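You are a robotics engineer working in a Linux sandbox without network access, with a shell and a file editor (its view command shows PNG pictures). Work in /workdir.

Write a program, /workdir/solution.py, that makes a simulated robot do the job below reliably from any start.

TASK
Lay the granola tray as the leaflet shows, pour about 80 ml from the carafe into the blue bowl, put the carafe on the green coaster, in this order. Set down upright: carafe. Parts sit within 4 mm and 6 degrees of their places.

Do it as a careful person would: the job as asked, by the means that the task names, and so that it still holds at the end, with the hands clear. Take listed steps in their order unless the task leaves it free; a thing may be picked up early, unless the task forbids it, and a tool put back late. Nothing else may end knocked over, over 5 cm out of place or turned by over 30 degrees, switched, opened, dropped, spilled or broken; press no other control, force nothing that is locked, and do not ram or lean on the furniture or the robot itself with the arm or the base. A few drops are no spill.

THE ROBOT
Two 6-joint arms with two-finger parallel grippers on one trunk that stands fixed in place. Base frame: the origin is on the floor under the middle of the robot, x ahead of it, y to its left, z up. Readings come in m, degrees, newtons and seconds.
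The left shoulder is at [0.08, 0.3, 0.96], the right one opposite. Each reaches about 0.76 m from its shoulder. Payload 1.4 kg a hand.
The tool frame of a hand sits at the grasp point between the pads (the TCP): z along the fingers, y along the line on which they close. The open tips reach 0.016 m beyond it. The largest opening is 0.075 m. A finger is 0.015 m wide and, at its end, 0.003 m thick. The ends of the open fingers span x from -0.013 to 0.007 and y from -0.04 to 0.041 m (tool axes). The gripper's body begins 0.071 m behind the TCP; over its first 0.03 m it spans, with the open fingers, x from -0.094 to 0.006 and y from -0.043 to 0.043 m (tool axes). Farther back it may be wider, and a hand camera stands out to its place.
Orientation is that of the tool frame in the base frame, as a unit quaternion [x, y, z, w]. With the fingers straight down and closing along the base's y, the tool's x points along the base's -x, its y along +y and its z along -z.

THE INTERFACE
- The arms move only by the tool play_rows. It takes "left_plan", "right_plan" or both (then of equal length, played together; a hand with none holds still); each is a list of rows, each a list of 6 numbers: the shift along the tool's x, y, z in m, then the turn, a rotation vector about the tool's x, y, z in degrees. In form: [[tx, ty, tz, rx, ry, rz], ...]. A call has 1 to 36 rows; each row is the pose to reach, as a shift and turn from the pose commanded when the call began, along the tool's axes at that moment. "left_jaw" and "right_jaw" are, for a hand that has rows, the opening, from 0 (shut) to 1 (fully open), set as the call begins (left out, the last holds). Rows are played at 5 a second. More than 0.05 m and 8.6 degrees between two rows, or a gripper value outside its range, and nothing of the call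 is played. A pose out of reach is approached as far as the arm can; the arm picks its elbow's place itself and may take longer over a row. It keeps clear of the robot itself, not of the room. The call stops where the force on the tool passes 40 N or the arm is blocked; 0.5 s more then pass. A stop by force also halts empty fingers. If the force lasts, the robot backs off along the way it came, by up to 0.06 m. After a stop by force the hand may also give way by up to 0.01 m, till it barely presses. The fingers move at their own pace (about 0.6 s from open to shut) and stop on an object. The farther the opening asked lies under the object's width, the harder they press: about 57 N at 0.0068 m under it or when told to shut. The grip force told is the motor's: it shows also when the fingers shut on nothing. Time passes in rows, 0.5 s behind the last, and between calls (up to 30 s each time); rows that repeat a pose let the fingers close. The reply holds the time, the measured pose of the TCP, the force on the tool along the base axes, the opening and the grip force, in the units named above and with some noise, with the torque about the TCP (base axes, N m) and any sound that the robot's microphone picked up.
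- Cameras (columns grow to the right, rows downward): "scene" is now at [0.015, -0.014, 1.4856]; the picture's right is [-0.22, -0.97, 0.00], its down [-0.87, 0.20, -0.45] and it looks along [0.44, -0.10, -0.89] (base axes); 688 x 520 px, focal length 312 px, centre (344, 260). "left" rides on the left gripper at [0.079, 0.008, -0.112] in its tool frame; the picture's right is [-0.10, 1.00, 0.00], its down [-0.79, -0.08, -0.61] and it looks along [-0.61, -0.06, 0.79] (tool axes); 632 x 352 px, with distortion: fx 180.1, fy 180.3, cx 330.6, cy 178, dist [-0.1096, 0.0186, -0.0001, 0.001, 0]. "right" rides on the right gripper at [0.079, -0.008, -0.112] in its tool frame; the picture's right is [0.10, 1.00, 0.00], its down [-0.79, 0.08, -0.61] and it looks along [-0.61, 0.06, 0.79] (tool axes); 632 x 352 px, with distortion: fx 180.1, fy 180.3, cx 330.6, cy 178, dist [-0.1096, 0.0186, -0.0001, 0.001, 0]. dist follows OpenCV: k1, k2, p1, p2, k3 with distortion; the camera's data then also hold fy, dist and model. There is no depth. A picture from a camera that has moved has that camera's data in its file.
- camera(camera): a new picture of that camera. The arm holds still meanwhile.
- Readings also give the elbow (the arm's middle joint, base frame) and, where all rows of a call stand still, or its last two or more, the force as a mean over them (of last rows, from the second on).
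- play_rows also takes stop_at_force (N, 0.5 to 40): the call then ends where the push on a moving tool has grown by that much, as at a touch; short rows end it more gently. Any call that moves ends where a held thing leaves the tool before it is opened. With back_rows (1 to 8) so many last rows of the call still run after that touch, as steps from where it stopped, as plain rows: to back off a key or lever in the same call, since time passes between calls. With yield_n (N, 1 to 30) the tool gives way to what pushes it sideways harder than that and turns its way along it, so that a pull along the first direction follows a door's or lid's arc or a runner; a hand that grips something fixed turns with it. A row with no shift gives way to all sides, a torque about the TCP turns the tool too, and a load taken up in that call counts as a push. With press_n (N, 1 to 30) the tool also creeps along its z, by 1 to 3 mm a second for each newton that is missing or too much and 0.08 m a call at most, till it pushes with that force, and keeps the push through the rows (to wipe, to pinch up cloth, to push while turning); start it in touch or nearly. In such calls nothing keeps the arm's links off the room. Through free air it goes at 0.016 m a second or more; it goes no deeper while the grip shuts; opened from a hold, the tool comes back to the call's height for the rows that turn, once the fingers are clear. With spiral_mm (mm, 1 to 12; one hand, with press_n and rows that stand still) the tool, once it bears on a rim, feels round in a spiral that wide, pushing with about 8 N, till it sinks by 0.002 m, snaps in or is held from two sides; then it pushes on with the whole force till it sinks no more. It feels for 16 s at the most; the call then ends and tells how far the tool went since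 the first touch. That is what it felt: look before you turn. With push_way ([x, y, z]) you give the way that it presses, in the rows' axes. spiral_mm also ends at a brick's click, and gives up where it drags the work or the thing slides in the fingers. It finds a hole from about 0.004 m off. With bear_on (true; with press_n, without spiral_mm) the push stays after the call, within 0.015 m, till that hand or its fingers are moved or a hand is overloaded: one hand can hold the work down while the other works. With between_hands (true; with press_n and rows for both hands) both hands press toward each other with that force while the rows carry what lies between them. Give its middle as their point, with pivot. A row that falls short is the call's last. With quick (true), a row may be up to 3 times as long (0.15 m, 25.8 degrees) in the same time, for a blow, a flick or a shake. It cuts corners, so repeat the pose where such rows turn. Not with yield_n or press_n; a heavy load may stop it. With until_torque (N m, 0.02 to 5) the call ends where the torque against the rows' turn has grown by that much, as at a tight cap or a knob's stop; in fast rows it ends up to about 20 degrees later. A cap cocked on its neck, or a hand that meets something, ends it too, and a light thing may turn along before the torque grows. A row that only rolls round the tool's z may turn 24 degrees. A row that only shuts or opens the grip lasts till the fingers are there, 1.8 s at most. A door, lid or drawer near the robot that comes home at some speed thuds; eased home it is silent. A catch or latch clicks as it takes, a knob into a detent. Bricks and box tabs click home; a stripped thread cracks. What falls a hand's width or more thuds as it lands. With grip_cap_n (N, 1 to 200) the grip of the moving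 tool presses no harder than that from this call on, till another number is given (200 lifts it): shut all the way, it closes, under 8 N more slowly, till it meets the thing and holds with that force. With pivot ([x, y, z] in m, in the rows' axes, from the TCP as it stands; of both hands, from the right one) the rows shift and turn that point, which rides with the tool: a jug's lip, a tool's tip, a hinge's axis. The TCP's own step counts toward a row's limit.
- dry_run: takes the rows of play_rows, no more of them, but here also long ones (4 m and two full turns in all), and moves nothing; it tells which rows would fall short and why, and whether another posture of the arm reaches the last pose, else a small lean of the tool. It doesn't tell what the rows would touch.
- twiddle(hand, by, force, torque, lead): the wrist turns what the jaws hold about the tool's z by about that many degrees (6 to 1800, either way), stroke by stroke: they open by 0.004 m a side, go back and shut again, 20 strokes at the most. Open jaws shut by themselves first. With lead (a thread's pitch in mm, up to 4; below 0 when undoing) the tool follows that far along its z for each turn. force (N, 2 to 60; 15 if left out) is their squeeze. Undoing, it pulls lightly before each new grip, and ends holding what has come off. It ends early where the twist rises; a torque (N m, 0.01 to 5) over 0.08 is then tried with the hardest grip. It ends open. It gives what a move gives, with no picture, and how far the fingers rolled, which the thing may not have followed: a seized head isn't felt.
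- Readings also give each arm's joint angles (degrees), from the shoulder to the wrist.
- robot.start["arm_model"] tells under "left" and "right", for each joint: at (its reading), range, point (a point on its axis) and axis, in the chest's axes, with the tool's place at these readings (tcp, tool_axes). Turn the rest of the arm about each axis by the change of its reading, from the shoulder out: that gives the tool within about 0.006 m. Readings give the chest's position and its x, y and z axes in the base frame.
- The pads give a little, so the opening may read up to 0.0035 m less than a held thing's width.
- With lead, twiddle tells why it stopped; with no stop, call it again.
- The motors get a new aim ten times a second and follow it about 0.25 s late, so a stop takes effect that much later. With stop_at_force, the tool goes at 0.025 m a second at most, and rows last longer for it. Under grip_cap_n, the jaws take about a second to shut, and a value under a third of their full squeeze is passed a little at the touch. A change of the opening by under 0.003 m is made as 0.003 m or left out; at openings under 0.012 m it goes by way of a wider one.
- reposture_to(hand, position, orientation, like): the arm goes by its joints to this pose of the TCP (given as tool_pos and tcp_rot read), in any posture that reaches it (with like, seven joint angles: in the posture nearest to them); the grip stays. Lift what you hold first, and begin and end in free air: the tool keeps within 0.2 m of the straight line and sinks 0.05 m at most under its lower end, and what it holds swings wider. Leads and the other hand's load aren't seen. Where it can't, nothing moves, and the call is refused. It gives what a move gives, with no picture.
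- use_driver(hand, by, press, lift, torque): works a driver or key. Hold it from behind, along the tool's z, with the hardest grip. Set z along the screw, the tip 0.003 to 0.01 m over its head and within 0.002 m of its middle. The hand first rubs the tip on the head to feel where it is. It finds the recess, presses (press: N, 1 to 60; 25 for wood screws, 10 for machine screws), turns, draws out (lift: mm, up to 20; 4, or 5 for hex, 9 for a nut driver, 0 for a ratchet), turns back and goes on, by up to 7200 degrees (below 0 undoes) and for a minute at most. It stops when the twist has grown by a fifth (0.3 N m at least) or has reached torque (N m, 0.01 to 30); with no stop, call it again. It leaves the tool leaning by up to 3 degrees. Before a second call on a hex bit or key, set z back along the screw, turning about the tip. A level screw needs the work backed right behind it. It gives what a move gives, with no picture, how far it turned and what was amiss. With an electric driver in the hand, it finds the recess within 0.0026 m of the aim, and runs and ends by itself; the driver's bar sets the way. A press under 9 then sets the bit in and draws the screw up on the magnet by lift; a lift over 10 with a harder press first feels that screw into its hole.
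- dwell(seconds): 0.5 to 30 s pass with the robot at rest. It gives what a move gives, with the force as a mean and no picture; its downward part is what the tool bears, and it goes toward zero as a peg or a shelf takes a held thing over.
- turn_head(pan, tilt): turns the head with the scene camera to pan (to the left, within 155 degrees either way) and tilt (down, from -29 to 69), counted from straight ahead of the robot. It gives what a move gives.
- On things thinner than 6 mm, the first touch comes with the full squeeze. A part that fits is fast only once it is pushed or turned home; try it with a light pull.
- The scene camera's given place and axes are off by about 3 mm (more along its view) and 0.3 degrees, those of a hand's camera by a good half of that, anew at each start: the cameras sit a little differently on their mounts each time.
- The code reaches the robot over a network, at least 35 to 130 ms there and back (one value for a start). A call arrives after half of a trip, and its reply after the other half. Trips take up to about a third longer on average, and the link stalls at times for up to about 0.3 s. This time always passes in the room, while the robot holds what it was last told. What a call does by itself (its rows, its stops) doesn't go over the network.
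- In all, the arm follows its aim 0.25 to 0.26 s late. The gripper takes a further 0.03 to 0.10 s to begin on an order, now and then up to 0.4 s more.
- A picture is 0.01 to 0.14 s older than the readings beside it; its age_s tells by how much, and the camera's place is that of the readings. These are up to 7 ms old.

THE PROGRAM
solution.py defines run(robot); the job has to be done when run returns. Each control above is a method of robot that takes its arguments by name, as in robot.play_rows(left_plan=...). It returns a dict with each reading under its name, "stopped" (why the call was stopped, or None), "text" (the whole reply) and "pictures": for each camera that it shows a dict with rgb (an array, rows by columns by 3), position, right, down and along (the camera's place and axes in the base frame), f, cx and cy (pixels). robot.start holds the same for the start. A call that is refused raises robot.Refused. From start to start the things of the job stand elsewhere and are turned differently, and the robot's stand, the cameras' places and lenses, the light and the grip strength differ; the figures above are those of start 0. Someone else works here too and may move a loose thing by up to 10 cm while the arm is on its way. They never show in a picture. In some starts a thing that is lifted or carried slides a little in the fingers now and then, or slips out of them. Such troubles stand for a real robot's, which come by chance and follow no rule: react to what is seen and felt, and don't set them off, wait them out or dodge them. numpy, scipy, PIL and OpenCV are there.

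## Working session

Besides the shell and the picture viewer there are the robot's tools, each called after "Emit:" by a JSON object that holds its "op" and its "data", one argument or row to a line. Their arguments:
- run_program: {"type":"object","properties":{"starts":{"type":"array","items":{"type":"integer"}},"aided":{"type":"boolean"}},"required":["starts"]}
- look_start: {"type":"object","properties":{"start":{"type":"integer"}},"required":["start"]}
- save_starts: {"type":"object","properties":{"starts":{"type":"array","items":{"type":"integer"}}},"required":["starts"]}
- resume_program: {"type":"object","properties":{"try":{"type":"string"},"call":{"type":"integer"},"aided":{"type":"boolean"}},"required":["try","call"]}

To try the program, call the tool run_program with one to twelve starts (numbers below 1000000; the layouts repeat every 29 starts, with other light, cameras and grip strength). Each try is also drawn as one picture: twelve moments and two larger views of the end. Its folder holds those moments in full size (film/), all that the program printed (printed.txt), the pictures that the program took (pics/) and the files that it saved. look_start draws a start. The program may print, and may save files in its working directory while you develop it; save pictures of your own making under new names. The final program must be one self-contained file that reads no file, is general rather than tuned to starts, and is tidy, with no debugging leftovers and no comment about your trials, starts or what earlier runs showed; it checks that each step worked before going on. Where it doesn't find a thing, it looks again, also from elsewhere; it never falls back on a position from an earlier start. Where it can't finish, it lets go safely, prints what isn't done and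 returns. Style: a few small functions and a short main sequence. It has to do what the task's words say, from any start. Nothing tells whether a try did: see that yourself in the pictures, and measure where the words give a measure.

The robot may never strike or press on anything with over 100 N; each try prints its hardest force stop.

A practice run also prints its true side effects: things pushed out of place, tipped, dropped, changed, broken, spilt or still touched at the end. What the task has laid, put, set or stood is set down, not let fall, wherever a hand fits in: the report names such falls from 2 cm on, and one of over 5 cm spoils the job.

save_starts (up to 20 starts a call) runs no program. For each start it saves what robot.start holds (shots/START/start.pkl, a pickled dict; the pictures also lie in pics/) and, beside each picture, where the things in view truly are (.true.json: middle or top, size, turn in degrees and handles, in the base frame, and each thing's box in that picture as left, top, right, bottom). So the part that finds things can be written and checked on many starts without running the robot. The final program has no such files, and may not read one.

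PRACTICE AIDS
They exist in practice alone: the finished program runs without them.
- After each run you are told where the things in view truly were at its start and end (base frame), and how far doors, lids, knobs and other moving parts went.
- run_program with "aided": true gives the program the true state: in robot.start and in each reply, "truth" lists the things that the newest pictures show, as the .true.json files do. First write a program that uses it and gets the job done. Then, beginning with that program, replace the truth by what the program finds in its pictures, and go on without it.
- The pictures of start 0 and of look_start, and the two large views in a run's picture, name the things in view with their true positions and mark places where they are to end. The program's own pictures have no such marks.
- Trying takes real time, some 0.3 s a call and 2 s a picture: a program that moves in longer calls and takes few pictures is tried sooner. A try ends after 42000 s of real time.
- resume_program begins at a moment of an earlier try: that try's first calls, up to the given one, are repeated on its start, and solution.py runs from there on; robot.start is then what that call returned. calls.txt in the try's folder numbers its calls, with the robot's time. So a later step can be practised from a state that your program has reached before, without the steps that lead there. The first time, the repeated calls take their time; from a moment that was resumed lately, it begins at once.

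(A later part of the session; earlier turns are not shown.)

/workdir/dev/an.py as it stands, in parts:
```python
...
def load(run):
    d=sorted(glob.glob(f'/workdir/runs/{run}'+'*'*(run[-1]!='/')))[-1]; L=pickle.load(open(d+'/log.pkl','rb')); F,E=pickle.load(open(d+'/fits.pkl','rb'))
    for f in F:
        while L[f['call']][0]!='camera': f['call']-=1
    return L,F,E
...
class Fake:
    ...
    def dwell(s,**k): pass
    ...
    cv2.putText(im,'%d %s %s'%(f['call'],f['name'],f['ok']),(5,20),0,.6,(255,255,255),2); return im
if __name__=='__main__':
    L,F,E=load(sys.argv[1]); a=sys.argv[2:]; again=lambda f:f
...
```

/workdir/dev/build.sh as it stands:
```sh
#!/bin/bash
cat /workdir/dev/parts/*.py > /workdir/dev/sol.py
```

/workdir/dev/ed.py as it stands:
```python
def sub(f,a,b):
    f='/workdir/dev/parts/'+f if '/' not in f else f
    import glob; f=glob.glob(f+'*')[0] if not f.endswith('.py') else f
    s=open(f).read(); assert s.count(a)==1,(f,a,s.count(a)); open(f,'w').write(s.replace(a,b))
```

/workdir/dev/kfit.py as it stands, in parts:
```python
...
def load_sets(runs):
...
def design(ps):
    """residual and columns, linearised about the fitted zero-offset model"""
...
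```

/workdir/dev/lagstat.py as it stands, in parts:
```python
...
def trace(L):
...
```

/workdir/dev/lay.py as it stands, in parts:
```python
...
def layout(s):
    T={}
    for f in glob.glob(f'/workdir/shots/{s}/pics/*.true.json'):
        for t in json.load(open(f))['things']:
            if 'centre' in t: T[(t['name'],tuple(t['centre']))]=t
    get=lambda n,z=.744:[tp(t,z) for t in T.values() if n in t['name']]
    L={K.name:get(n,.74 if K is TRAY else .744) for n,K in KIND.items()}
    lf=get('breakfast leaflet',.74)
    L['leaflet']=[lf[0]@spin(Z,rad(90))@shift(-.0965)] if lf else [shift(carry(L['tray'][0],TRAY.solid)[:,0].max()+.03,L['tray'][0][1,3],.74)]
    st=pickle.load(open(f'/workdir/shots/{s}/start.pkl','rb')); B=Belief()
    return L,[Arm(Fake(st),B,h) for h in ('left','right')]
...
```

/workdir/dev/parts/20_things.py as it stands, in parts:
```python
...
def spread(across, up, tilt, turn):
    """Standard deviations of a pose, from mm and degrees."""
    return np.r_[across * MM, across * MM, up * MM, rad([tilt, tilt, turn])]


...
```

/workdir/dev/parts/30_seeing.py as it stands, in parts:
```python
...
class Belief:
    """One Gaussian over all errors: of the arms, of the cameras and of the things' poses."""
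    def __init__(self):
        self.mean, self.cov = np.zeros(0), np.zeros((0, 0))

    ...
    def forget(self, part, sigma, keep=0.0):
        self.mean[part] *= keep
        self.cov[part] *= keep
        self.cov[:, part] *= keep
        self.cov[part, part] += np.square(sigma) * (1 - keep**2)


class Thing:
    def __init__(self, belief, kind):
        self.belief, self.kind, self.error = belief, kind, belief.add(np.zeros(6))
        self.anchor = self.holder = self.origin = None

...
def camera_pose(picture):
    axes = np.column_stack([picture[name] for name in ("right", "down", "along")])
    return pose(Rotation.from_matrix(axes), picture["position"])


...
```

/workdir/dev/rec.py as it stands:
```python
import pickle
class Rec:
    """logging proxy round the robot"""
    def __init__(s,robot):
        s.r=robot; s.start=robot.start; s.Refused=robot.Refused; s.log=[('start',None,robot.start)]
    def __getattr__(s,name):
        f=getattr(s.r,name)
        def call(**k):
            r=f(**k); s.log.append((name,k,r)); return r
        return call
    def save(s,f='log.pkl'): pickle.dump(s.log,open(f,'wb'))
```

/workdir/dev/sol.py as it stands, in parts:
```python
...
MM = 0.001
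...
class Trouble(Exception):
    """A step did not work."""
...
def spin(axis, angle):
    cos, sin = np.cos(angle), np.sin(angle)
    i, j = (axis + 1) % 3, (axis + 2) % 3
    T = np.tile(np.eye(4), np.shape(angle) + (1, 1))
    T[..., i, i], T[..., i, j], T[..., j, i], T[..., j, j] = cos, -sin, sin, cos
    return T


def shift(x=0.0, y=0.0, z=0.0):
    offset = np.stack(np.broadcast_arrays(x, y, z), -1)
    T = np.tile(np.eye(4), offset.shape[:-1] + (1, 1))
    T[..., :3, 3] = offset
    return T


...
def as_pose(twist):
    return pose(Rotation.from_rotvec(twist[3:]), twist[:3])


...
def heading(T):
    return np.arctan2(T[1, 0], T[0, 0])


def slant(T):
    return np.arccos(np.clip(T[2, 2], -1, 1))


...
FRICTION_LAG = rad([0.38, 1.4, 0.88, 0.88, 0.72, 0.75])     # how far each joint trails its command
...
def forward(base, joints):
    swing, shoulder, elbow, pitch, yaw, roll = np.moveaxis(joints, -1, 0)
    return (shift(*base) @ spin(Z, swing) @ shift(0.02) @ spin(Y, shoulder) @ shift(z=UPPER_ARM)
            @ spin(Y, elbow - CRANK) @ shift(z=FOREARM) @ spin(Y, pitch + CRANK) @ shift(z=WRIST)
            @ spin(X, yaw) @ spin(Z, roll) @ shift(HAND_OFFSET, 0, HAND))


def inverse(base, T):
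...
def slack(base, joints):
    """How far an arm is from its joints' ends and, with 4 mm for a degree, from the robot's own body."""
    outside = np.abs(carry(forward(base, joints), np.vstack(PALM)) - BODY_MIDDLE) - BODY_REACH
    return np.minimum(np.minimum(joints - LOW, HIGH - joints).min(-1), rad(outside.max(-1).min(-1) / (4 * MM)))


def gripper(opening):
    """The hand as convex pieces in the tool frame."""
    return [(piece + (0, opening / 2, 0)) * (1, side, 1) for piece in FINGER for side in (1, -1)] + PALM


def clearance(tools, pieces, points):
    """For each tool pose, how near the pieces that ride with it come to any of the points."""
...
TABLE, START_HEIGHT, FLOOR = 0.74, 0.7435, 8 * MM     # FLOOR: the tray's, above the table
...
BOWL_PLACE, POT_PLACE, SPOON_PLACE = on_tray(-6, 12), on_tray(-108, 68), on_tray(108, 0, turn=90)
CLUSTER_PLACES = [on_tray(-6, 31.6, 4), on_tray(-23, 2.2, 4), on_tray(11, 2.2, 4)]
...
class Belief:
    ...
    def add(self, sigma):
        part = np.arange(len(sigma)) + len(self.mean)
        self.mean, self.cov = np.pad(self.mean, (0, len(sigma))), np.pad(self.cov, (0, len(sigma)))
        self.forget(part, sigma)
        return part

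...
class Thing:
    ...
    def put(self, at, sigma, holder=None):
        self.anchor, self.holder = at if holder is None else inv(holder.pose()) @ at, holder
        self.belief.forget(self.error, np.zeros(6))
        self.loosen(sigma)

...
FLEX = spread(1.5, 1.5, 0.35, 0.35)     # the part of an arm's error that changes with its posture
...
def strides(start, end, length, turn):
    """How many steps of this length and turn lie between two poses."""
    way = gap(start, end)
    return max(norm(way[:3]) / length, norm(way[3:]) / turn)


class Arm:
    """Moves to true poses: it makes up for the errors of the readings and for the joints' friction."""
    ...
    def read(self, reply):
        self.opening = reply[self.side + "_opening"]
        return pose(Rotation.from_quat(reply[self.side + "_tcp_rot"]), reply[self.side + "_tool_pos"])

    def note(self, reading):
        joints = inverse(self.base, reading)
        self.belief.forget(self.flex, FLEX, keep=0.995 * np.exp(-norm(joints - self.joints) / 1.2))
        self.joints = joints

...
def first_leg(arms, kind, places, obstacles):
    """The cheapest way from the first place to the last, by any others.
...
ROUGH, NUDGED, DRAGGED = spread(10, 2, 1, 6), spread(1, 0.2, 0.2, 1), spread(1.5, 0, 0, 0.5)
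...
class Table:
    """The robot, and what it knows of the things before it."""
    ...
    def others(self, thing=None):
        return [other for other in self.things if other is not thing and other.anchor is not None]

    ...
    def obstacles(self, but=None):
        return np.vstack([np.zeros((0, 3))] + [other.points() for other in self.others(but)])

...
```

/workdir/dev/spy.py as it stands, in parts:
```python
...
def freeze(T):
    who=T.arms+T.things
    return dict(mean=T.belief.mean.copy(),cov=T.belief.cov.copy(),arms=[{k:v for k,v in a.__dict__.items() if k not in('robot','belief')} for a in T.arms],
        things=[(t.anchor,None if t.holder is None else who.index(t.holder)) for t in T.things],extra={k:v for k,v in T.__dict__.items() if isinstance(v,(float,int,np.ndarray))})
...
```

```bash
cd /workdir/dev; cat > kfit4.py <<'E'
from kfit import *
import kfit
S=load_sets(sys.argv[1:]); D=[design(ps) for n,ps in S]
def hyst(n,ps,w):
    d='/workdir/runs/'+n[:-1]; tr=pickle.load(open(d+'/trace.pkl','rb'))[0]['left' if n[-1]=='l' else 'right']; out={}; q=tr[0][2].copy(); s=np.zeros(6)
    for c,C,r,o,f in tr:
        for cmd in C:
            q2=np.clip(q,cmd-FRICTION_LAG,cmd+FRICTION_LAG); s=np.clip(s+(q2-q)/w,-1,1); q=q2
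        e=r-q; s=np.where(abs(C[-1]-r)<.6*FRICTION_LAG,np.clip(s+e/w*(abs(e)>rad(.3)),-1,1),s); q=r.copy(); out[c]=s.copy()
    return np.array([out[max(c for c in out if c<p['call'])] for p in ps])
for (n,ps),d in zip(S,D):
    for w in (.05,.15,.4): d[5]['h%s'%w]=hyst(n,ps,rad(w))
    lead=np.array([p['lead'] for p in ps]); d[5]['sign']=np.sign(lead); d[5]['lin']=lead/FRICTION_LAG; d[5]['half']=np.clip(2*lead/FRICTION_LAG,-1,1)
def solve(d,extra,tilt=1):
    r,J,W,x,sig,Fe=d; sig=sig.copy(); sig[9:11]=rad(tilt); cols=[J]; ss=[sig]
    for name,js,s in extra: cols.append(J[:,:,js]*Fe[name][:,None,js]); ss.append(np.full(len(js),s))
    A=(W@np.concatenate(cols,2)).reshape(len(r)*6,-1); y=np.einsum('nij,nj->ni',W,r).ravel(); s=np.concatenate(ss); x0=np.r_[x,np.zeros(len(s)-18)]
    p=np.linalg.solve(A.T@A+np.diag(s**-2.),A.T@y-x0/s**2); return ((y-A@p)**2).mean(),p+x0
al=list(range(6)); np.set_printoptions(precision=2); print([(n,len(p)) for n,p in S])
for name in ['lash','sign','lin','half','h0.05','h0.15','h0.4']:
    R=[solve(d,[(name,al,.01)]) for d in D]; print(name,np.array([r[0] for r in R]),deg(np.mean([r[1][18:] for r in R],0)))
R=[solve(d,[]) for d in D]; print('none',np.array([r[0] for r in R]))
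R=[solve(d,[('lash',al,.01)]) for d in D]; print(deg(np.array([r[1][[0,1,2,3,4,5,9,10,11,15,16,17]] for r in R]))); print(1e3*np.array([r[1][[6,7,8,12,13,14]] for r in R]))
E
ls ../runs/*/pnp.pkl; python kfit4.py 023 022
```

```text
../runs/023_start0/pnp.pkl
../runs/023_start1/pnp.pkl
../runs/023_start2/pnp.pkl
../runs/023_start5/pnp.pklTraceback (most recent call last):
  File "/workdir/dev/kfit4.py", line 3, in <module>
    S=load_sets(sys.argv[1:]); D=[design(ps) for n,ps in S]
  File "/workdir/dev/kfit.py", line 8, in load_sets
    P=pickle.load(open(d+'/pnp.pkl','rb')); tr=pickle.load(open(d+'/trace.pkl','rb'))[0]
                  ~~~~^^^^^^^^^^^^^^^^^^^
FileNotFoundError: [Errno 2] No such file or directory: '/workdir/runs/022_start1/pnp.pkl'
```

```bash
cd /workdir/dev; python kfit4.py 023
```

```text
[('023_start0l', 17), ('023_start0r', 65), ('023_start1l', 29), ('023_start1r', 29), ('023_start2l', 23), ('023_start2r', 27), ('023_start5l', 22), ('023_start5r', 26)]
lash [0.78 1.83 1.91 2.4  0.64 1.77 0.82 2.18] [-0.18 -0.1  -0.03 -0.05 -0.1  -0.09]
sign [1.15 1.87 1.93 2.67 0.71 1.69 0.89 2.21] [-0.15 -0.09 -0.01 -0.02 -0.09 -0.07]
lin [0.89 1.89 1.92 2.3  0.66 1.79 0.86 2.16] [-0.15 -0.08 -0.02 -0.03 -0.07 -0.08]
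half [0.77 1.79 1.86 2.53 0.63 1.68 0.87 2.13] [-0.17 -0.09 -0.02 -0.03 -0.1  -0.08]
h0.05 [0.69 1.79 1.93 2.5  0.72 1.53 0.87 2.31] [-0.16 -0.09 -0.03 -0.04 -0.09 -0.07]
h0.15 [0.75 1.82 1.92 2.52 0.72 1.56 0.87 2.25] [-0.16 -0.09 -0.02 -0.04 -0.09 -0.07]
h0.4 [1.12 1.84 2.11 2.57 0.7  1.77 0.86 2.54] [-0.16 -0.09 -0.02 -0.03 -0.09 -0.07]
none [2.4  2.95 3.33 3.05 1.87 4.23 2.46 4.17]
[[ 0.5   1.5  -1.78  1.06 -0.11 -0.39 -0.04 -0.8  -0.34 -0.2  -0.45 -0.01]
 [-0.02  1.15 -0.26 -1.88  0.4   1.05  0.14 -1.18  0.43 -0.19 -0.11  0.02]
 [ 1.06  1.61 -0.15  0.9   1.1   0.81 -0.21 -1.35 -1.01 -0.21  0.05 -0.01]
 [-0.08  1.15 -0.06  0.58  2.14  2.93  0.5  -0.77  0.65 -0.15 -0.33 -0.01]
 [ 1.25  1.26  0.63  2.68  0.7  -1.39  0.01 -0.95 -1.09 -0.06 -0.35 -0.01]
 [-0.81  0.59 -0.41 -0.36 -1.3   0.75 -0.22 -0.89  0.27  0.16 -0.35 -0.03]
 [ 1.69  1.57  0.28  0.4   3.24  2.26  0.02 -1.38 -0.89 -0.28 -0.45 -0.  ]
 [ 0.08  0.    0.03  0.08  1.09  2.35  0.04 -0.24  0.14  0.18 -0.34 -0.  ]]
[[ 7.51 -0.54 -0.69  0.93  1.08 -0.82]
 [ 8.55 -1.25 -2.28 -0.13 -1.06 -5.86]
 [22.01  2.08 -0.7   1.4   0.87 -3.81]
 [11.23  6.66 -0.37 -2.29  1.35 -4.59]
 [24.45  4.76  1.52  1.56  0.26 -0.33]
 [ 7.94 -5.14 -6.68 -4.58  2.13 -0.17]
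 [21.71  5.04 -0.91 -2.17  0.4  -1.84]
 [ 2.36  0.3  -3.96  0.46  0.61 -2.94]]
```

```bash
cd /workdir/dev; cp -r parts parts_c6; python - <<'E'
from ed import sub
sub('10','''FRICTION_LAG = rad([0.38, 1.4, 0.88, 0.88, 0.72, 0.75])     # how far each joint trails its command
''','''FRICTION_LAG = rad([0.56, 1.5, 0.9, 0.92, 0.82, 0.83])      # how far each joint trails its command
BACKLASH = rad([0.16, 0.09, 0.03, 0.04, 0.1, 0.08])         # the part of this that the readings do not show
''')
sub('40','''    def __init__(self, robot, belief, side):
        self.robot, self.belief, self.side = robot, belief, side
''','''    def __init__(self, robot, belief, side, pair):
        self.robot, self.belief, self.side, self.pair = robot, belief, side, pair
''')
sub('40','''        self.stand = belief.add(np.full(3, 8 * MM))
''','''        self.stand = belief.add(spread(8, 8, 0.7, 0))
''')
sub('40','''        self.command = self.read(robot.start)
        self.aim = self.joints = inverse(self.base, self.command)
        self.load = np.zeros(4)     # the middle of what is held, in the tool frame, times its weight
''','''        self.joints, self.lash = np.zeros(6), np.zeros(6)
        self.load = np.zeros(4)     # the middle of what is held, in the tool frame, times its weight
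        self.start_from(robot.start)
''')
sub('40','''    def note(self, reading):
        joints = inverse(self.base, reading)
        self.belief.forget(self.flex, FLEX, keep=0.995 * np.exp(-norm(joints - self.joints) / 1.2))
        self.joints = joints

    def pose(self, state=None, joints=None):
        state, joints = self.belief.mean if state is None else state, self.joints if joints is None else joints
        return forward(self.base + state[self.stand], joints + state[self.zero]) @ as_pose(state[self.flex])

    def joints_for(self, tool):
        state = self.belief.mean
        return inverse(self.base + state[self.stand], tool @ inv(as_pose(state[self.flex]))) - state[self.zero]
''','''    def note(self, reply):
        joints = inverse(self.base, self.read(reply))
        lead = self.aim - joints
        self.lash = np.where(np.abs(lead) > 0.4 * FRICTION_LAG, np.sign(lead) * BACKLASH, self.lash)
        self.belief.forget(self.flex, FLEX, keep=0.995 * np.exp(-norm(joints - self.lash - self.joints) / 1.2))
        self.joints = joints - self.lash

    def start_from(self, reply):
        """At the start and after a stop, the robot takes the measured pose for the command."""
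        self.command = self.read(reply)
        self.aim = inverse(self.base, self.command)
        self.note(reply)

    def pose(self, state=None, joints=None):
        state, joints = self.belief.mean if state is None else state, self.joints if joints is None else joints
        shoulder = shift(*self.base) @ as_pose(state[self.stand])
        return shoulder @ forward(np.zeros(3), joints + state[self.zero]) @ as_pose(state[self.flex])

    def joints_for(self, tool):
        state = self.belief.mean
        shoulder = shift(*self.base) @ as_pose(state[self.stand])
        return inverse(np.zeros(3), inv(shoulder) @ tool @ inv(as_pose(state[self.flex]))) - state[self.zero]
''')
sub('40','''            if strides(forward(self.base, self.joints), camera_pose(picture) @ inv(self.mount), 2 * MM, rad(0.45)) < 1:
                break
            self.note(self.read(self.robot.dwell(seconds=0.5)))
''','''            expected = forward(self.base, self.joints + self.lash) @ self.mount
            if strides(expected, camera_pose(picture), 2 * MM, rad(0.45)) < 1:
                break
            self.note(self.robot.dwell(seconds=0.5))
''')
sub('40','''        reading = self.read(reply)
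        self.note(reading)
        fault = reply["stopped"] or "out of reach" in reply["text"] and "it fell short"
        self.command, self.aim = (reading, self.joints) if fault else (commands[-1], aims[-1])
        if fault and not reply["stopped"]:
            with suppress(self.robot.Refused):
                self.robot.reposture_to(hand=self.side, position=reply[self.side + "_tool_pos"],
                                        orientation=reply[self.side + "_tcp_rot"], like=reply[self.side + "_joint angles"])
        if fault:
            raise Trouble(f"the {self.side} arm was stopped: {fault}")
''','''        self.command, self.aim = commands[-1], aims[-1]
        self.note(reply)
        if reply["stopped"]:
            for arm in self.pair:
                arm.start_from(reply)
            raise Trouble(f"the {self.side} arm was stopped: {reply['stopped']}")
        if "out of reach" in reply["text"]:
            with suppress(self.robot.Refused):
                self.robot.reposture_to(hand=self.side, position=reply[self.side + "_tool_pos"],
                                        orientation=reply[self.side + "_tcp_rot"], like=reply[self.side + "_joint angles"])
            self.start_from(reply)
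            raise Trouble(f"the {self.side} arm fell short")
''')
sub('60','''        self.robot, self.belief = robot, Belief()
        self.arms = [Arm(robot, self.belief, side) for side in ("left", "right")]
''','''        self.robot, self.belief, self.arms = robot, Belief(), []
        self.arms += [Arm(robot, self.belief, side, self.arms) for side in ("left", "right")]
''')
E
sed -i "s/if k not in('robot','belief')/if k not in('robot','belief','pair')/" spy.py
./build.sh; grep -rn "fell short\|out of reach" ../runs/*/printed.txt | cut -c1-200 | head; ls *.py | tr '\n' ' '; sed -n 1,40p plan3.py 2>/dev/null
```

```text
an.py ba.py base.py cal1.py cal2.py cal3.py cl.py ctl.py e1.py e2.py e3.py e4.py e5.py ed.py ev1.py ev2.py ev3.py exp.py foot.py fric.py fric2.py gr.py k4.py k5.py k6.py kfit.py kfit2.py kfit3.py kfit4.py kin.py lagstat.py last2.py lay.py lead.py leaf.py lo.py lv.py lv2.py mont.py moved.py plan0.py pnp.py rec.py rel.py score.py see.py shapes.py sol.py spy.py t1.py t2.py tab.py util.py v1.py v2.py 
```

```bash
cd /workdir/dev; python - <<'E'
import pickle,glob,re,collections
C=collections.Counter()
for d in sorted(glob.glob('/workdir/runs/02[123]*')):
    L=pickle.load(open(d+'/log.pkl','rb'))
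    for n,k,r in L:
        if n=='play_rows':
            t=r['text']; t=t.split('time_s')[0]
            C[re.sub(r'[-\d.]+','#',t)[:330]]+=1
for k,v in C.most_common(25): print(v,repr(k))
E
cat plan0.py | head -60; cat ev3.py | head -30
```

```text
4048 ''
exec(open('/workdir/dev/parts/10_geometry.py').read())
import json,glob
BASE={'L':np.array([0.06,0.3,0.96]),'R':np.array([0.06,-0.3,0.96])}
ROUND=spin(Z,rad(np.arange(0,360,10))); ONE=np.eye(4)[None]
K={'bowl':(np.r_[grips([(0,52,30)],range(0,55,5),[-16],bite=0),grips([(0,-52,30)],range(0,55,5),[16],bite=0)],ROUND,(-6,12,0)),
 'cluster':(grips([(0,0,12)],range(10,45,5)),ROUND,(-6,32,0)),
 'spoon':(grips([(-15,0,12),(-60,0,10)],range(-10,50,5),(-10,0,10),(0,180)),ONE,(108,0,90)),
 'pot':(grips([(0,0,27)],range(5,55,5),bite=0),ROUND,(-108,68,0)),
 'carafe':(grips([(0,0,62)],range(40,65,5),bite=-8),ROUND,(-100,-65,0))}
def ok(b,T): return np.minimum(slack(inverse(b,T)),slack(inverse(b,shift(z=.06)@T)))
for s in range(29):
    tr=json.load(open(glob.glob(f'/workdir/shots/{s}/pics/*scene*.true.json')[0]))['things']
    get=lambda n:[shift(*t['centre'][:2],0.744)@spin(Z,rad(t['yaw'])) for t in tr if n in t['name'] and 'centre' in t]
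    T=get('bamboo')[0]; line=''
    for n,(G,M,pl) in K.items():
        P=get(n)[0]; Q=T@shift(pl[0]*MM,pl[1]*MM,.006)@spin(Z,rad(pl[2])); line+=f' | {n}'
        for h,b in BASE.items():
            a=ok(b,P@M[:,None]@G).max(0); c=ok(b,Q@M[:,None]@G).max(0); m=np.minimum(a,c)
            good=np.where(m>0.02)[0]
            if h==('L' if n in('bowl','cluster') else 'R'):
                lean=deg(np.arccos(-G[:,2,2]))
                line+=f' {h} '+(f'{lean[good].min():3.0f} s{deg(m.max()):3.0f}' if len(good) else f'NO({deg(a.max()):.0f},{deg(c.max()):.0f})')
            elif n in('spoon','pot','carafe'): line+=f' o{deg(c.max()):4.0f}'
    print(s,line)
"""the real survey on stored head pictures: true score / best false score"""
from ev1 import *
import glob,json,sol
TN={'tray':'bamboo','bowl':'bowl','cluster':'cluster','spoon':'spoon','pot':'syrup','carafe':'carafe','leaflet':'breakfast leaflet'}
def cases(pats):
    for pat in pats:
      for d in sorted(glob.glob(f'/workdir/runs/{pat}*')):
        L=pickle.load(open(d+'/log.pkl','rb')); r=[x[2] for x in L if x[0]=='camera' and x[1]['camera']=='scene'][0]
        yield d.split('/')[-1],L[0][2],r
search0=sol.search
class R:
    def __init__(s,st,r): s.start=st; s.r=r
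    def turn_head(s,**k): pass
    def camera(s,**k): return s.r
for name,st,r in cases(sys.argv[1:]):
    T=sol.Table(R(st,r)); T.park=lambda a:0; sol.lookouts=lambda t:[t.head_view()]; out=[]; tr=r.get('truth') or []
    def spy(view,kind,cast,spots,allowed):
        s,P=search0(view,kind,cast,spots,allowed); Ts=[t['centre'] for t in U.truth_of(tr,TN[kind.name]) if 'centre' in t] or [P[:3,3]]
        if kind is LEAFLET: out.append('leaf %.2f'%s); return s,P
        e=min(norm(np.subtract(c,P[:3,3])[:2]) for c in Ts); far=np.all([norm((spots-c)[...,:2],axis=2)>(.14 if kind in(TRAY,SPOON) else .05) for c in Ts],0)
        s2,P2=search0(view,kind,cast,spots,allowed&far)
        out.append('%s %.2f%s/%.2f'%(kind.name[:3],s,' WRONG' if e>.025 else '',s2)+('@%.0f,%.0f'%tuple(P2[:2,3]*100) if s2>kind.least else '')); return s,P
    sol.search=spy; t0=time.time()
    try: sol.survey(T,T.bowl)
    except Trouble as e: out.append(str(e))
    es=[min(norm(np.subtract(t['centre'],th.pose()[:3,3])[:2]) for t in U.truth_of(tr,TN[th.kind.name]) if 'centre' in t)*1e3 for th in T.others() if th is not T.leaflet and U.truth_of(tr,TN[th.kind.name])]
    print(name[4:],' '.join(out),'e',np.round(es).astype(int),'%.1fs'%(time.time()-t0))
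```

```bash
cd /workdir/dev; python - <<'E'
import pickle,glob,re,collections
C=collections.Counter()
for d in sorted(glob.glob('/workdir/runs/02[123]*')):
    L=pickle.load(open(d+'/log.pkl','rb'))
    for n,k,r in L:
        if n=='play_rows':
            t=r['text']; t=re.sub(r'\n?(left_|right_|chest|head pan|time_s)[^\n]*','',t)
            C[re.sub(r'[-\d.]+','#',t)[:330]]+=1
for k,v in C.most_common(25): print(v,repr(k))
E
```

```text
2517 "\nright joints allow a turn about the tool's z of: [#, #]"
1493 "\nleft joints allow a turn about the tool's z of: [#, #]"
13 "\nright hand out of reach, approached as far as the arm can: row # (row #: the arm would meet the robot's body; short by # m and # degrees)\nright joints allow a turn about the tool's z of: [#, #]\nstops so far: #, the hardest at # N"
12 "\nright joints allow a turn about the tool's z of: [#, #]\nstops so far: #, the hardest at # N"
4 "\nright hand out of reach, approached as far as the arm can: row # (row #: the arm would meet the robot's body; short by # m and # degrees)\nright joints allow a turn about the tool's z of: [#, #]"
4 "\nleft joints allow a turn about the tool's z of: [#, #]\nstopped in row # (left hand): the held thing left the tool; the commanded pose is now the measured one"
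2 "\nright joints allow a turn about the tool's z of: [#, #]\nstopped in row # (right hand): the held thing left the tool; the commanded pose is now the measured one"
1 "\nright hand out of reach, approached as far as the arm can: row # (row #: the arm would meet the robot's body; short by # m and # degrees)\nright joints allow a turn about the tool's z of: [#, #]\nstops so far: #\nstopped in row # (right hand): the arm was blocked (arm near the robot's body); the commanded pose is now the measured "
1 "\nright hand out of reach, approached as far as the arm can: row # (row #: the arm would meet the robot's body; short by # m and # degrees)\nright joints allow a turn about the tool's z of: [#, #]\nstops so far: #"
1 "\nright hand out of reach, approached as far as the arm can: row # (row #: the arm would meet the robot's body; short by # m and # degrees)\nright joints allow a turn about the tool's z of: [#, #]\nstops so far: #, the hardest at # N\nstopped in row # (right hand): the force on the tool passed its limit at # N (the readings are from"
```

```bash
cd /workdir/dev; python - <<'E'
import pickle,glob,re,collections
for d in sorted(glob.glob('/workdir/runs/0[12]*')):
    try: L=pickle.load(open(d+'/log.pkl','rb'))
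    except Exception as e: continue
    n0=0
    for i,(n,k,r) in enumerate(L):
        t=r.get('text','')
        if ('fell short' in t or 'out of reach' in t) and n0<3:
            n0+=1; t=re.sub(r'\n?(left_|right_|chest|head pan|time_s|\w+ joints allow)[^\n]*','',t); print(d[-12:],i,n,repr(t[:420]))
E
```

```text
/013_start18 356 play_rows '\nright hand out of reach, approached as far as the arm can: row 19 (row 19: joint 4 at its end (1 is at the shoulder); short by 0.009 m and 2.0 degrees)'
/013_start18 360 play_rows '\nright hand out of reach, approached as far as the arm can: row 18 (row 18: joint 4 at its end (1 is at the shoulder); short by 0.014 m and 1.0 degrees)'
/013_start18 369 play_rows '\nright hand out of reach, approached as far as the arm can: row 1 (row 1: joint 3 at its end (1 is at the shoulder); short by 0.012 m and 1.0 degrees)\nstops so far: 1, the hardest at 40 N'
/017_start15 33 play_rows '\nright hand out of reach, approached as far as the arm can: row 1 (row 1: the arm would meet the other arm; short by 0.004 m and 1.0 degrees)'
/017_start15 35 play_rows '\nright hand out of reach, approached as far as the arm can: row 1 (row 1: the arm would meet the other arm; short by 0.008 m and 2.0 degrees)'
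/017_start15 37 play_rows '\nright hand out of reach, approached as far as the arm can: row 6 (row 6: the arm would meet the other arm; short by 0.003 m and 3.0 degrees)'
s/021_start1 198 play_rows "\nright hand out of reach, approached as far as the arm can: row 13 (row 13: the arm would meet the robot's body; short by 0.004 m and 1.0 degrees)"
s/021_start1 200 play_rows "\nright hand out of reach, approached as far as the arm can: row 1 (row 1: the arm would meet the robot's body; short by 0.034 m and 7.0 degrees)"
s/021_start1 201 play_rows "\nright hand out of reach, approached as far as the arm can: row 1 (row 1: the arm would meet the robot's body; short by 0.043 m and 7.0 degrees)"
```

```bash
cd /workdir; grep -rl "fell short" --include=*.txt --include=*.py . | head; python - <<'E'
import pickle,glob,re,collections
for d in sorted(glob.glob('/workdir/runs/00*')):
    try: L=pickle.load(open(d+'/log.pkl','rb'))
    except Exception as e: continue
    n0=0
    for i,(n,k,r) in enumerate(L):
        t=r.get('text','')
        if ('fell short' in t) and n0<3:
            n0+=1; t=re.sub(r'\n?(left_|right_|chest|head pan|time_s|\w+ joints allow)[^\n]*','',t); print(d[-12:],i,n,repr(t[:520]))
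for run in ['023_start1','021_start1']:
  L=pickle.load(open(f'/workdir/runs/{run}/log.pkl','rb'))
  for i,(n,k,r) in enumerate(L):
    t=r.get('text','')
    if 'out of reach' in t: print(run,i,r['right_tool_pos'],re.findall(r'short by[^)]*',t),r['stopped'])
E
```

```text
./dev/sol.py
./dev/parts_c6/40_arm.py
./dev/parts_c5/40_arm.py
./dev/parts/40_arm.py
021_start1 198 [0.2014, -0.2644, 0.7946] ['short by 0.004 m and 1.0 degrees'] None
021_start1 200 [0.2009, -0.2646, 0.7946] ['short by 0.034 m and 7.0 degrees'] None
021_start1 201 [0.2007, -0.2646, 0.7945] ['short by 0.043 m and 7.0 degrees'] None
021_start1 204 [0.1998, -0.2651, 0.7949] ['short by 0.048 m and 6.0 degrees'] None
021_start1 205 [0.202, -0.2643, 0.7878] ['short by 0.016 m and 0.0 degrees'] stopped in row 3 (right hand): the arm was blocked (arm near the robot's body); the commanded pose is now the measured one
021_start1 206 [0.2031, -0.2619, 0.8072] ['short by 0.007 m and 0.0 degrees'] None
021_start1 207 [0.2033, -0.2633, 0.7703] ['short by 0.012 m and 0.0 degrees'] stopped in row 3 (right hand): the force on the tool passed its limit at 63 N (the readings are from after the stop); the commanded pose is now the measured one
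021_start1 208 [0.2061, -0.259, 0.8188] ['short by 0.01 m and 0.0 degrees'] None
021_start1 209 [0.2125, -0.3039, 0.8153] ['short by 0.012 m and 3.0 degrees'] None
021_start1 213 [0.2113, -0.3038, 0.8154] ['short by 0.034 m and 7.0 degrees'] None
021_start1 224 [0.2508, -0.3271, 0.798] ['short by 0.012 m and 2.0 degrees'] None
021_start1 227 [0.2376, -0.3363, 0.8032] ['short by 0.025 m and 5.0 degrees'] None
021_start1 231 [0.2372, -0.3366, 0.803] ['short by 0.026 m and 7.0 degrees'] None
021_start1 233 [0.2371, -0.3366, 0.8029] ['short by 0.019 m and 7.0 degrees'] None
021_start1 237 [0.2367, -0.3367, 0.8027] ['short by 0.026 m and 7.0 degrees'] None
021_start1 239 [0.2367, -0.3367, 0.8027] ['short by 0.019 m and 7.0 degrees'] None
021_start1 243 [0.2365, -0.3367, 0.8025] ['short by 0.026 m and 7.0 degrees'] None
021_start1 245 [0.2365, -0.3367, 0.8025] ['short by 0.019 m and 7.0 degrees'] None
021_start1 249 [0.2362, -0.3367, 0.8023] ['short by 0.026 m and 7.0 degrees'] None
021_start1 251 [0.2361, -0.3367, 0.8023] ['short by 0.018 m and 7.0 degrees'] None
```

```bash
cd /workdir/dev; python - <<'E'
from ed import sub
sub('40','''        if "out of reach" in reply["text"]:
''','''        if "out of reach" in reply["text"] and np.abs(self.aim - self.joints).max() > rad(4):
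''')
E
./build.sh; cat > plan1.py <<'E'
"""planned grips for every layout, from the true places"""
from an import *
import json
class R:
    def __init__(s,st): s.start=st
def table(s):
    st=pickle.load(open(f'/workdir/shots/{s}/start.pkl','rb')); T=Table(R(st))
    tr=json.load(open(glob.glob(f'/workdir/shots/{s}/pics/*scene*.true.json')[0]))['things']
    get=lambda n,z:[shift(*t['centre'][:2],z)@spin(Z,rad(t['yaw'])) for t in tr if n in t['name'] and 'centre' in t]
    for th,P in zip([T.tray,T.bowl,T.spoon,T.pot,T.carafe,*T.clusters],get('bamboo',TABLE)[:1]+sum([get(n,START_HEIGHT)[:k] for n,k in(('bowl',1),('spoon',1),('syrup',1),('carafe',1),('cluster',3))],[])): th.put(P,ROUGH)
    return T
def leg(T,thing,place):
    kind,goal=thing.kind,T.tray.pose()@place; ob=T.obstacles(thing)
    cost,arm,grip,target=first_leg(T.arms,kind,[thing.pose(),goal],ob); via=''
    if cost>6:
        cost,arm,grip,target=first_leg(T.arms,kind,[thing.pose(),*[T.tray.pose()@r for r in kind.rests],goal],ob); via='+' if norm((target-goal)[:2,3])>.01 else ''
    g=[clearance((P@grip)[None],gripper(kind.opening+4*MM),ob)[0]*1e3 for P in (thing.pose(),target)]; sl=[deg(slack(arm.base,arm.joints_for(P@grip))) for P in (thing.pose(),target)]
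    thing.put(target,ROUGH,T.tray)
    return '%s%s c%.1f l%.0f g%.0f/%.1f s%.0f/%.0f%s'%(arm.side[0].upper(),kind.name[:2],cost,180-deg(slant(grip)),*g,*sl,via)+(' '+leg(T,thing,place) if via else '')
if __name__=='__main__':
  for s in map(int,sys.argv[1:]) if sys.argv[1:] else range(29):
    try: T=table(s)
    except Exception as e: print(s,e); continue
    if len(T.others())<8: print(s,'missing'); continue
    leg(T,T.bowl,BOWL_PLACE); far=sorted(CLUSTER_PLACES,key=lambda place:-norm((T.tray.pose()@place)[:2,3]-(0.06,0.1)))
    print(s,'tray %.2f %.2f %.0f'%(*T.tray.pose()[:2,3],deg(heading(T.tray.pose()))),' | '.join(leg(T,c,p) for c,p in zip(T.clusters[::-1],far)))
E
time python plan1.py
```

```text
0 tray 0.51 -0.12 -104 Rcl c5.3 l40 g29/4.2 s21/52 | Lcl c8.8 l15 g31/14.5 s43/30+ Rcl c5.6 l15 g16/2.1 s31/42 | Lcl c9.1 l15 g1000/14.5 s47/30+ Rcl c5.9 l34 g20/4.0 s35/25
1 tray 0.35 -0.05 -91 Lcl c6.7 l34 g24/4.0 s25/13 | Lcl c5.7 l34 g39/4.0 s15/31 | Lcl c5.8 l15 g1000/2.1 s20/26
2 tray 0.48 -0.10 -92 Rcl c5.0 l34 g26/4.0 s35/47 | Lcl c8.6 l15 g41/15.0 s42/36+ Rcl c5.5 l15 g15/2.1 s38/46 | Lcl c9.2 l15 g1000/15.0 s42/36+ Rcl c6.1 l28 g15/2.3 s51/29
3 tray 0.52 0.12 -97 Lcl c5.0 l34 g30/4.0 s37/55 | Lcl c5.6 l15 g41/2.1 s42/35 | Lcl c6.1 l15 g89/2.1 s44/25
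4 tray 0.46 -0.11 -81 Rcl c5.0 l34 g24/4.0 s34/40 | Lcl c8.6 l15 g35/15.5 s44/37+ Rcl c5.5 l15 g18/2.1 s39/50 | Lcl c8.6 l22 g1000/0.3 s45/19
5 tray 0.54 -0.09 -93 Rcl c5.1 l40 g29/4.2 s36/50 | Lcl c9.7 l15 g35/15.0 s42/31+ Rcl c6.6 l15 g16/2.1 s21/21 | Lcl c15.4 l15 g1000/15.0 s45/31+ Rcl c12.2 l34 g19/-1.1 s38/17
6 tray 0.48 -0.06 171 Lcl c7.2 l34 g28/1.3 s40/23 | Lcl c6.7 l40 g26/3.2 s35/16 | Lcl c8.0 l22 g1000/0.3 s46/26
7 tray 0.39 -0.09 -89 Rcl c5.3 l34 g29/4.0 s28/23 | Lcl c5.4 l34 g38/4.0 s18/28 | Lcl c5.7 l15 g1000/2.1 s22/35
8 tray 0.47 0.03 -93 Lcl c5.0 l34 g23/4.0 s39/45 | Lcl c6.4 l28 g47/2.3 s39/26 | Lcl c5.5 l15 g1000/2.1 s47/39
9 tray 0.40 -0.12 -99 Rcl c5.2 l34 g23/4.0 s28/27 | Lcl c8.8 l15 g47/15.5 s20/36+ Rcl c5.5 l15 g19/2.1 s36/35 | Lcl c6.6 l15 g1000/2.1 s22/18
10 tray 0.49 -0.02 -86 Lcl c5.0 l34 g24/4.0 s30/34 | Lcl c9.0 l15 g42/15.5 s28/47+ Rcl c5.9 l15 g16/2.1 s25/28 | Lcl c6.2 l15 g1000/2.1 s36/20
11 tray 0.53 -0.10 -87 Rcl c5.1 l40 g29/4.2 s34/56 | Lcl c8.9 l15 g41/15.0 s41/31+ Rcl c5.8 l15 g17/2.1 s34/25 | Lcl c16.3 l15 g1000/15.0 s42/31+ Rcl c13.2 l22 g17/-1.3 s41/16
12 tray 0.42 -0.07 -176 Lcl c5.0 l34 g25/4.0 s33/38 | Rcl c5.7 l40 g46/3.5 s23/30 | Lcl c5.8 l15 g1000/2.1 s37/25
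13 tray 0.47 0.03 -157 Lcl c5.0 l34 g34/4.0 s37/49 | Lcl c6.2 l34 g47/2.4 s37/26 | Lcl c5.5 l15 g1000/2.1 s44/35
14 tray 0.44 0.07 9 Lcl c5.0 l34 g33/4.0 s32/33 | Lcl c5.5 l15 g42/2.1 s33/50 | Lcl c5.5 l15 g1000/2.1 s36/35
15 tray 0.46 -0.06 -78 Lcl c5.1 l34 g25/4.0 s28/28 | Lcl c6.3 l40 g47/3.5 s23/19 | Lcl c5.9 l15 g1000/2.1 s34/22
16 tray 0.47 0.04 13 Lcl c5.0 l34 g28/4.0 s39/40 | Lcl c5.5 l15 g42/2.1 s41/45 | Lcl c5.7 l15 g1000/2.1 s47/35
17 tray 0.54 -0.03 -85 Lcl c5.4 l40 g22/4.2 s33/22 | Lcl c11.7 l15 g42/15.0 s39/44+ Rcl c8.6 l22 g17/0.3 s27/20 | Lcl c14.5 l22 g1000/-1.3 s41/11
18 tray 0.37 -0.02 90 Lcl c5.7 l34 g25/4.0 s20/24 | Lcl c5.9 l15 g35/2.1 s18/33 | Lcl c6.6 l8 g1000/1.9 s27/15
19 tray 0.48 -0.03 17 Lcl c5.0 l34 g28/4.0 s39/40 | Lcl c8.9 l22 g44/12.5 s39/28+ Rcl c5.5 l15 g15/2.1 s41/44 | Lcl c5.6 l15 g1000/2.1 s44/30
20 tray 0.42 -0.13 -81 Rcl c5.0 l34 g22/4.0 s41/30 | Lcl c7.1 l34 g39/2.3 s31/16 | Lcl c7.9 l22 g1000/0.3 s35/27
21 tray 0.49 -0.01 -88 Lcl c5.0 l34 g28/4.0 s36/40 | Lcl c7.5 l34 g37/2.4 s33/17 | Lcl c5.7 l15 g1000/2.1 s44/26
22 tray 0.38 0.08 -15 Lcl c5.6 l34 g24/4.0 s16/23 | Lcl c5.7 l15 g36/2.1 s19/38 | Lcl c6.3 l15 g1000/2.1 s26/14
23 tray 0.42 0.04 156 Lcl c5.2 l34 g22/4.0 s25/29 | Lcl c5.1 l34 g45/4.0 s27/34 | Lcl c5.5 l15 g1000/2.1 s37/39
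24 tray 0.46 0.04 -84 Lcl c5.0 l34 g39/4.0 s37/41 | Lcl c5.4 l34 g47/4.0 s34/28 | Lcl c5.5 l15 g1000/2.1 s47/47
25 tray 0.44 -0.14 -105 Rcl c5.0 l34 g24/4.0 s41/36 | Lcl c8.6 l15 g46/15.0 s33/36+ Rcl c5.5 l15 g18/2.1 s43/41 | Lcl c8.2 l15 g1000/15.0 s35/36+ Rcl c5.2 l34 g14/4.0 s31/26
26 tray 0.43 0.03 -73 Lcl c5.0 l34 g25/4.0 s32/34 | Lcl c5.1 l34 g47/4.0 s24/44 | Lcl c5.5 l15 g1000/2.1 s37/39
27 tray 0.41 0.06 -85 Lcl c5.1 l34 g25/4.0 s29/29 | Lcl c5.2 l34 g43/4.0 s28/26 | Lcl c5.5 l15 g1000/2.1 s36/39
28 tray 0.52 -0.10 -70 Rcl c5.3 l40 g30/4.2 s22/54 | Lcl c8.8 l15 g27/15.5 s47/38+ Rcl c5.8 l15 g16/2.1 s40/26 | Lcl c9.2 l15 g1000/15.5 s47/38+ Rcl c6.1 l15 g16/2.1 s40/23
real	0m15.984s
user	0m15.935s
sys	0m0.228s
```

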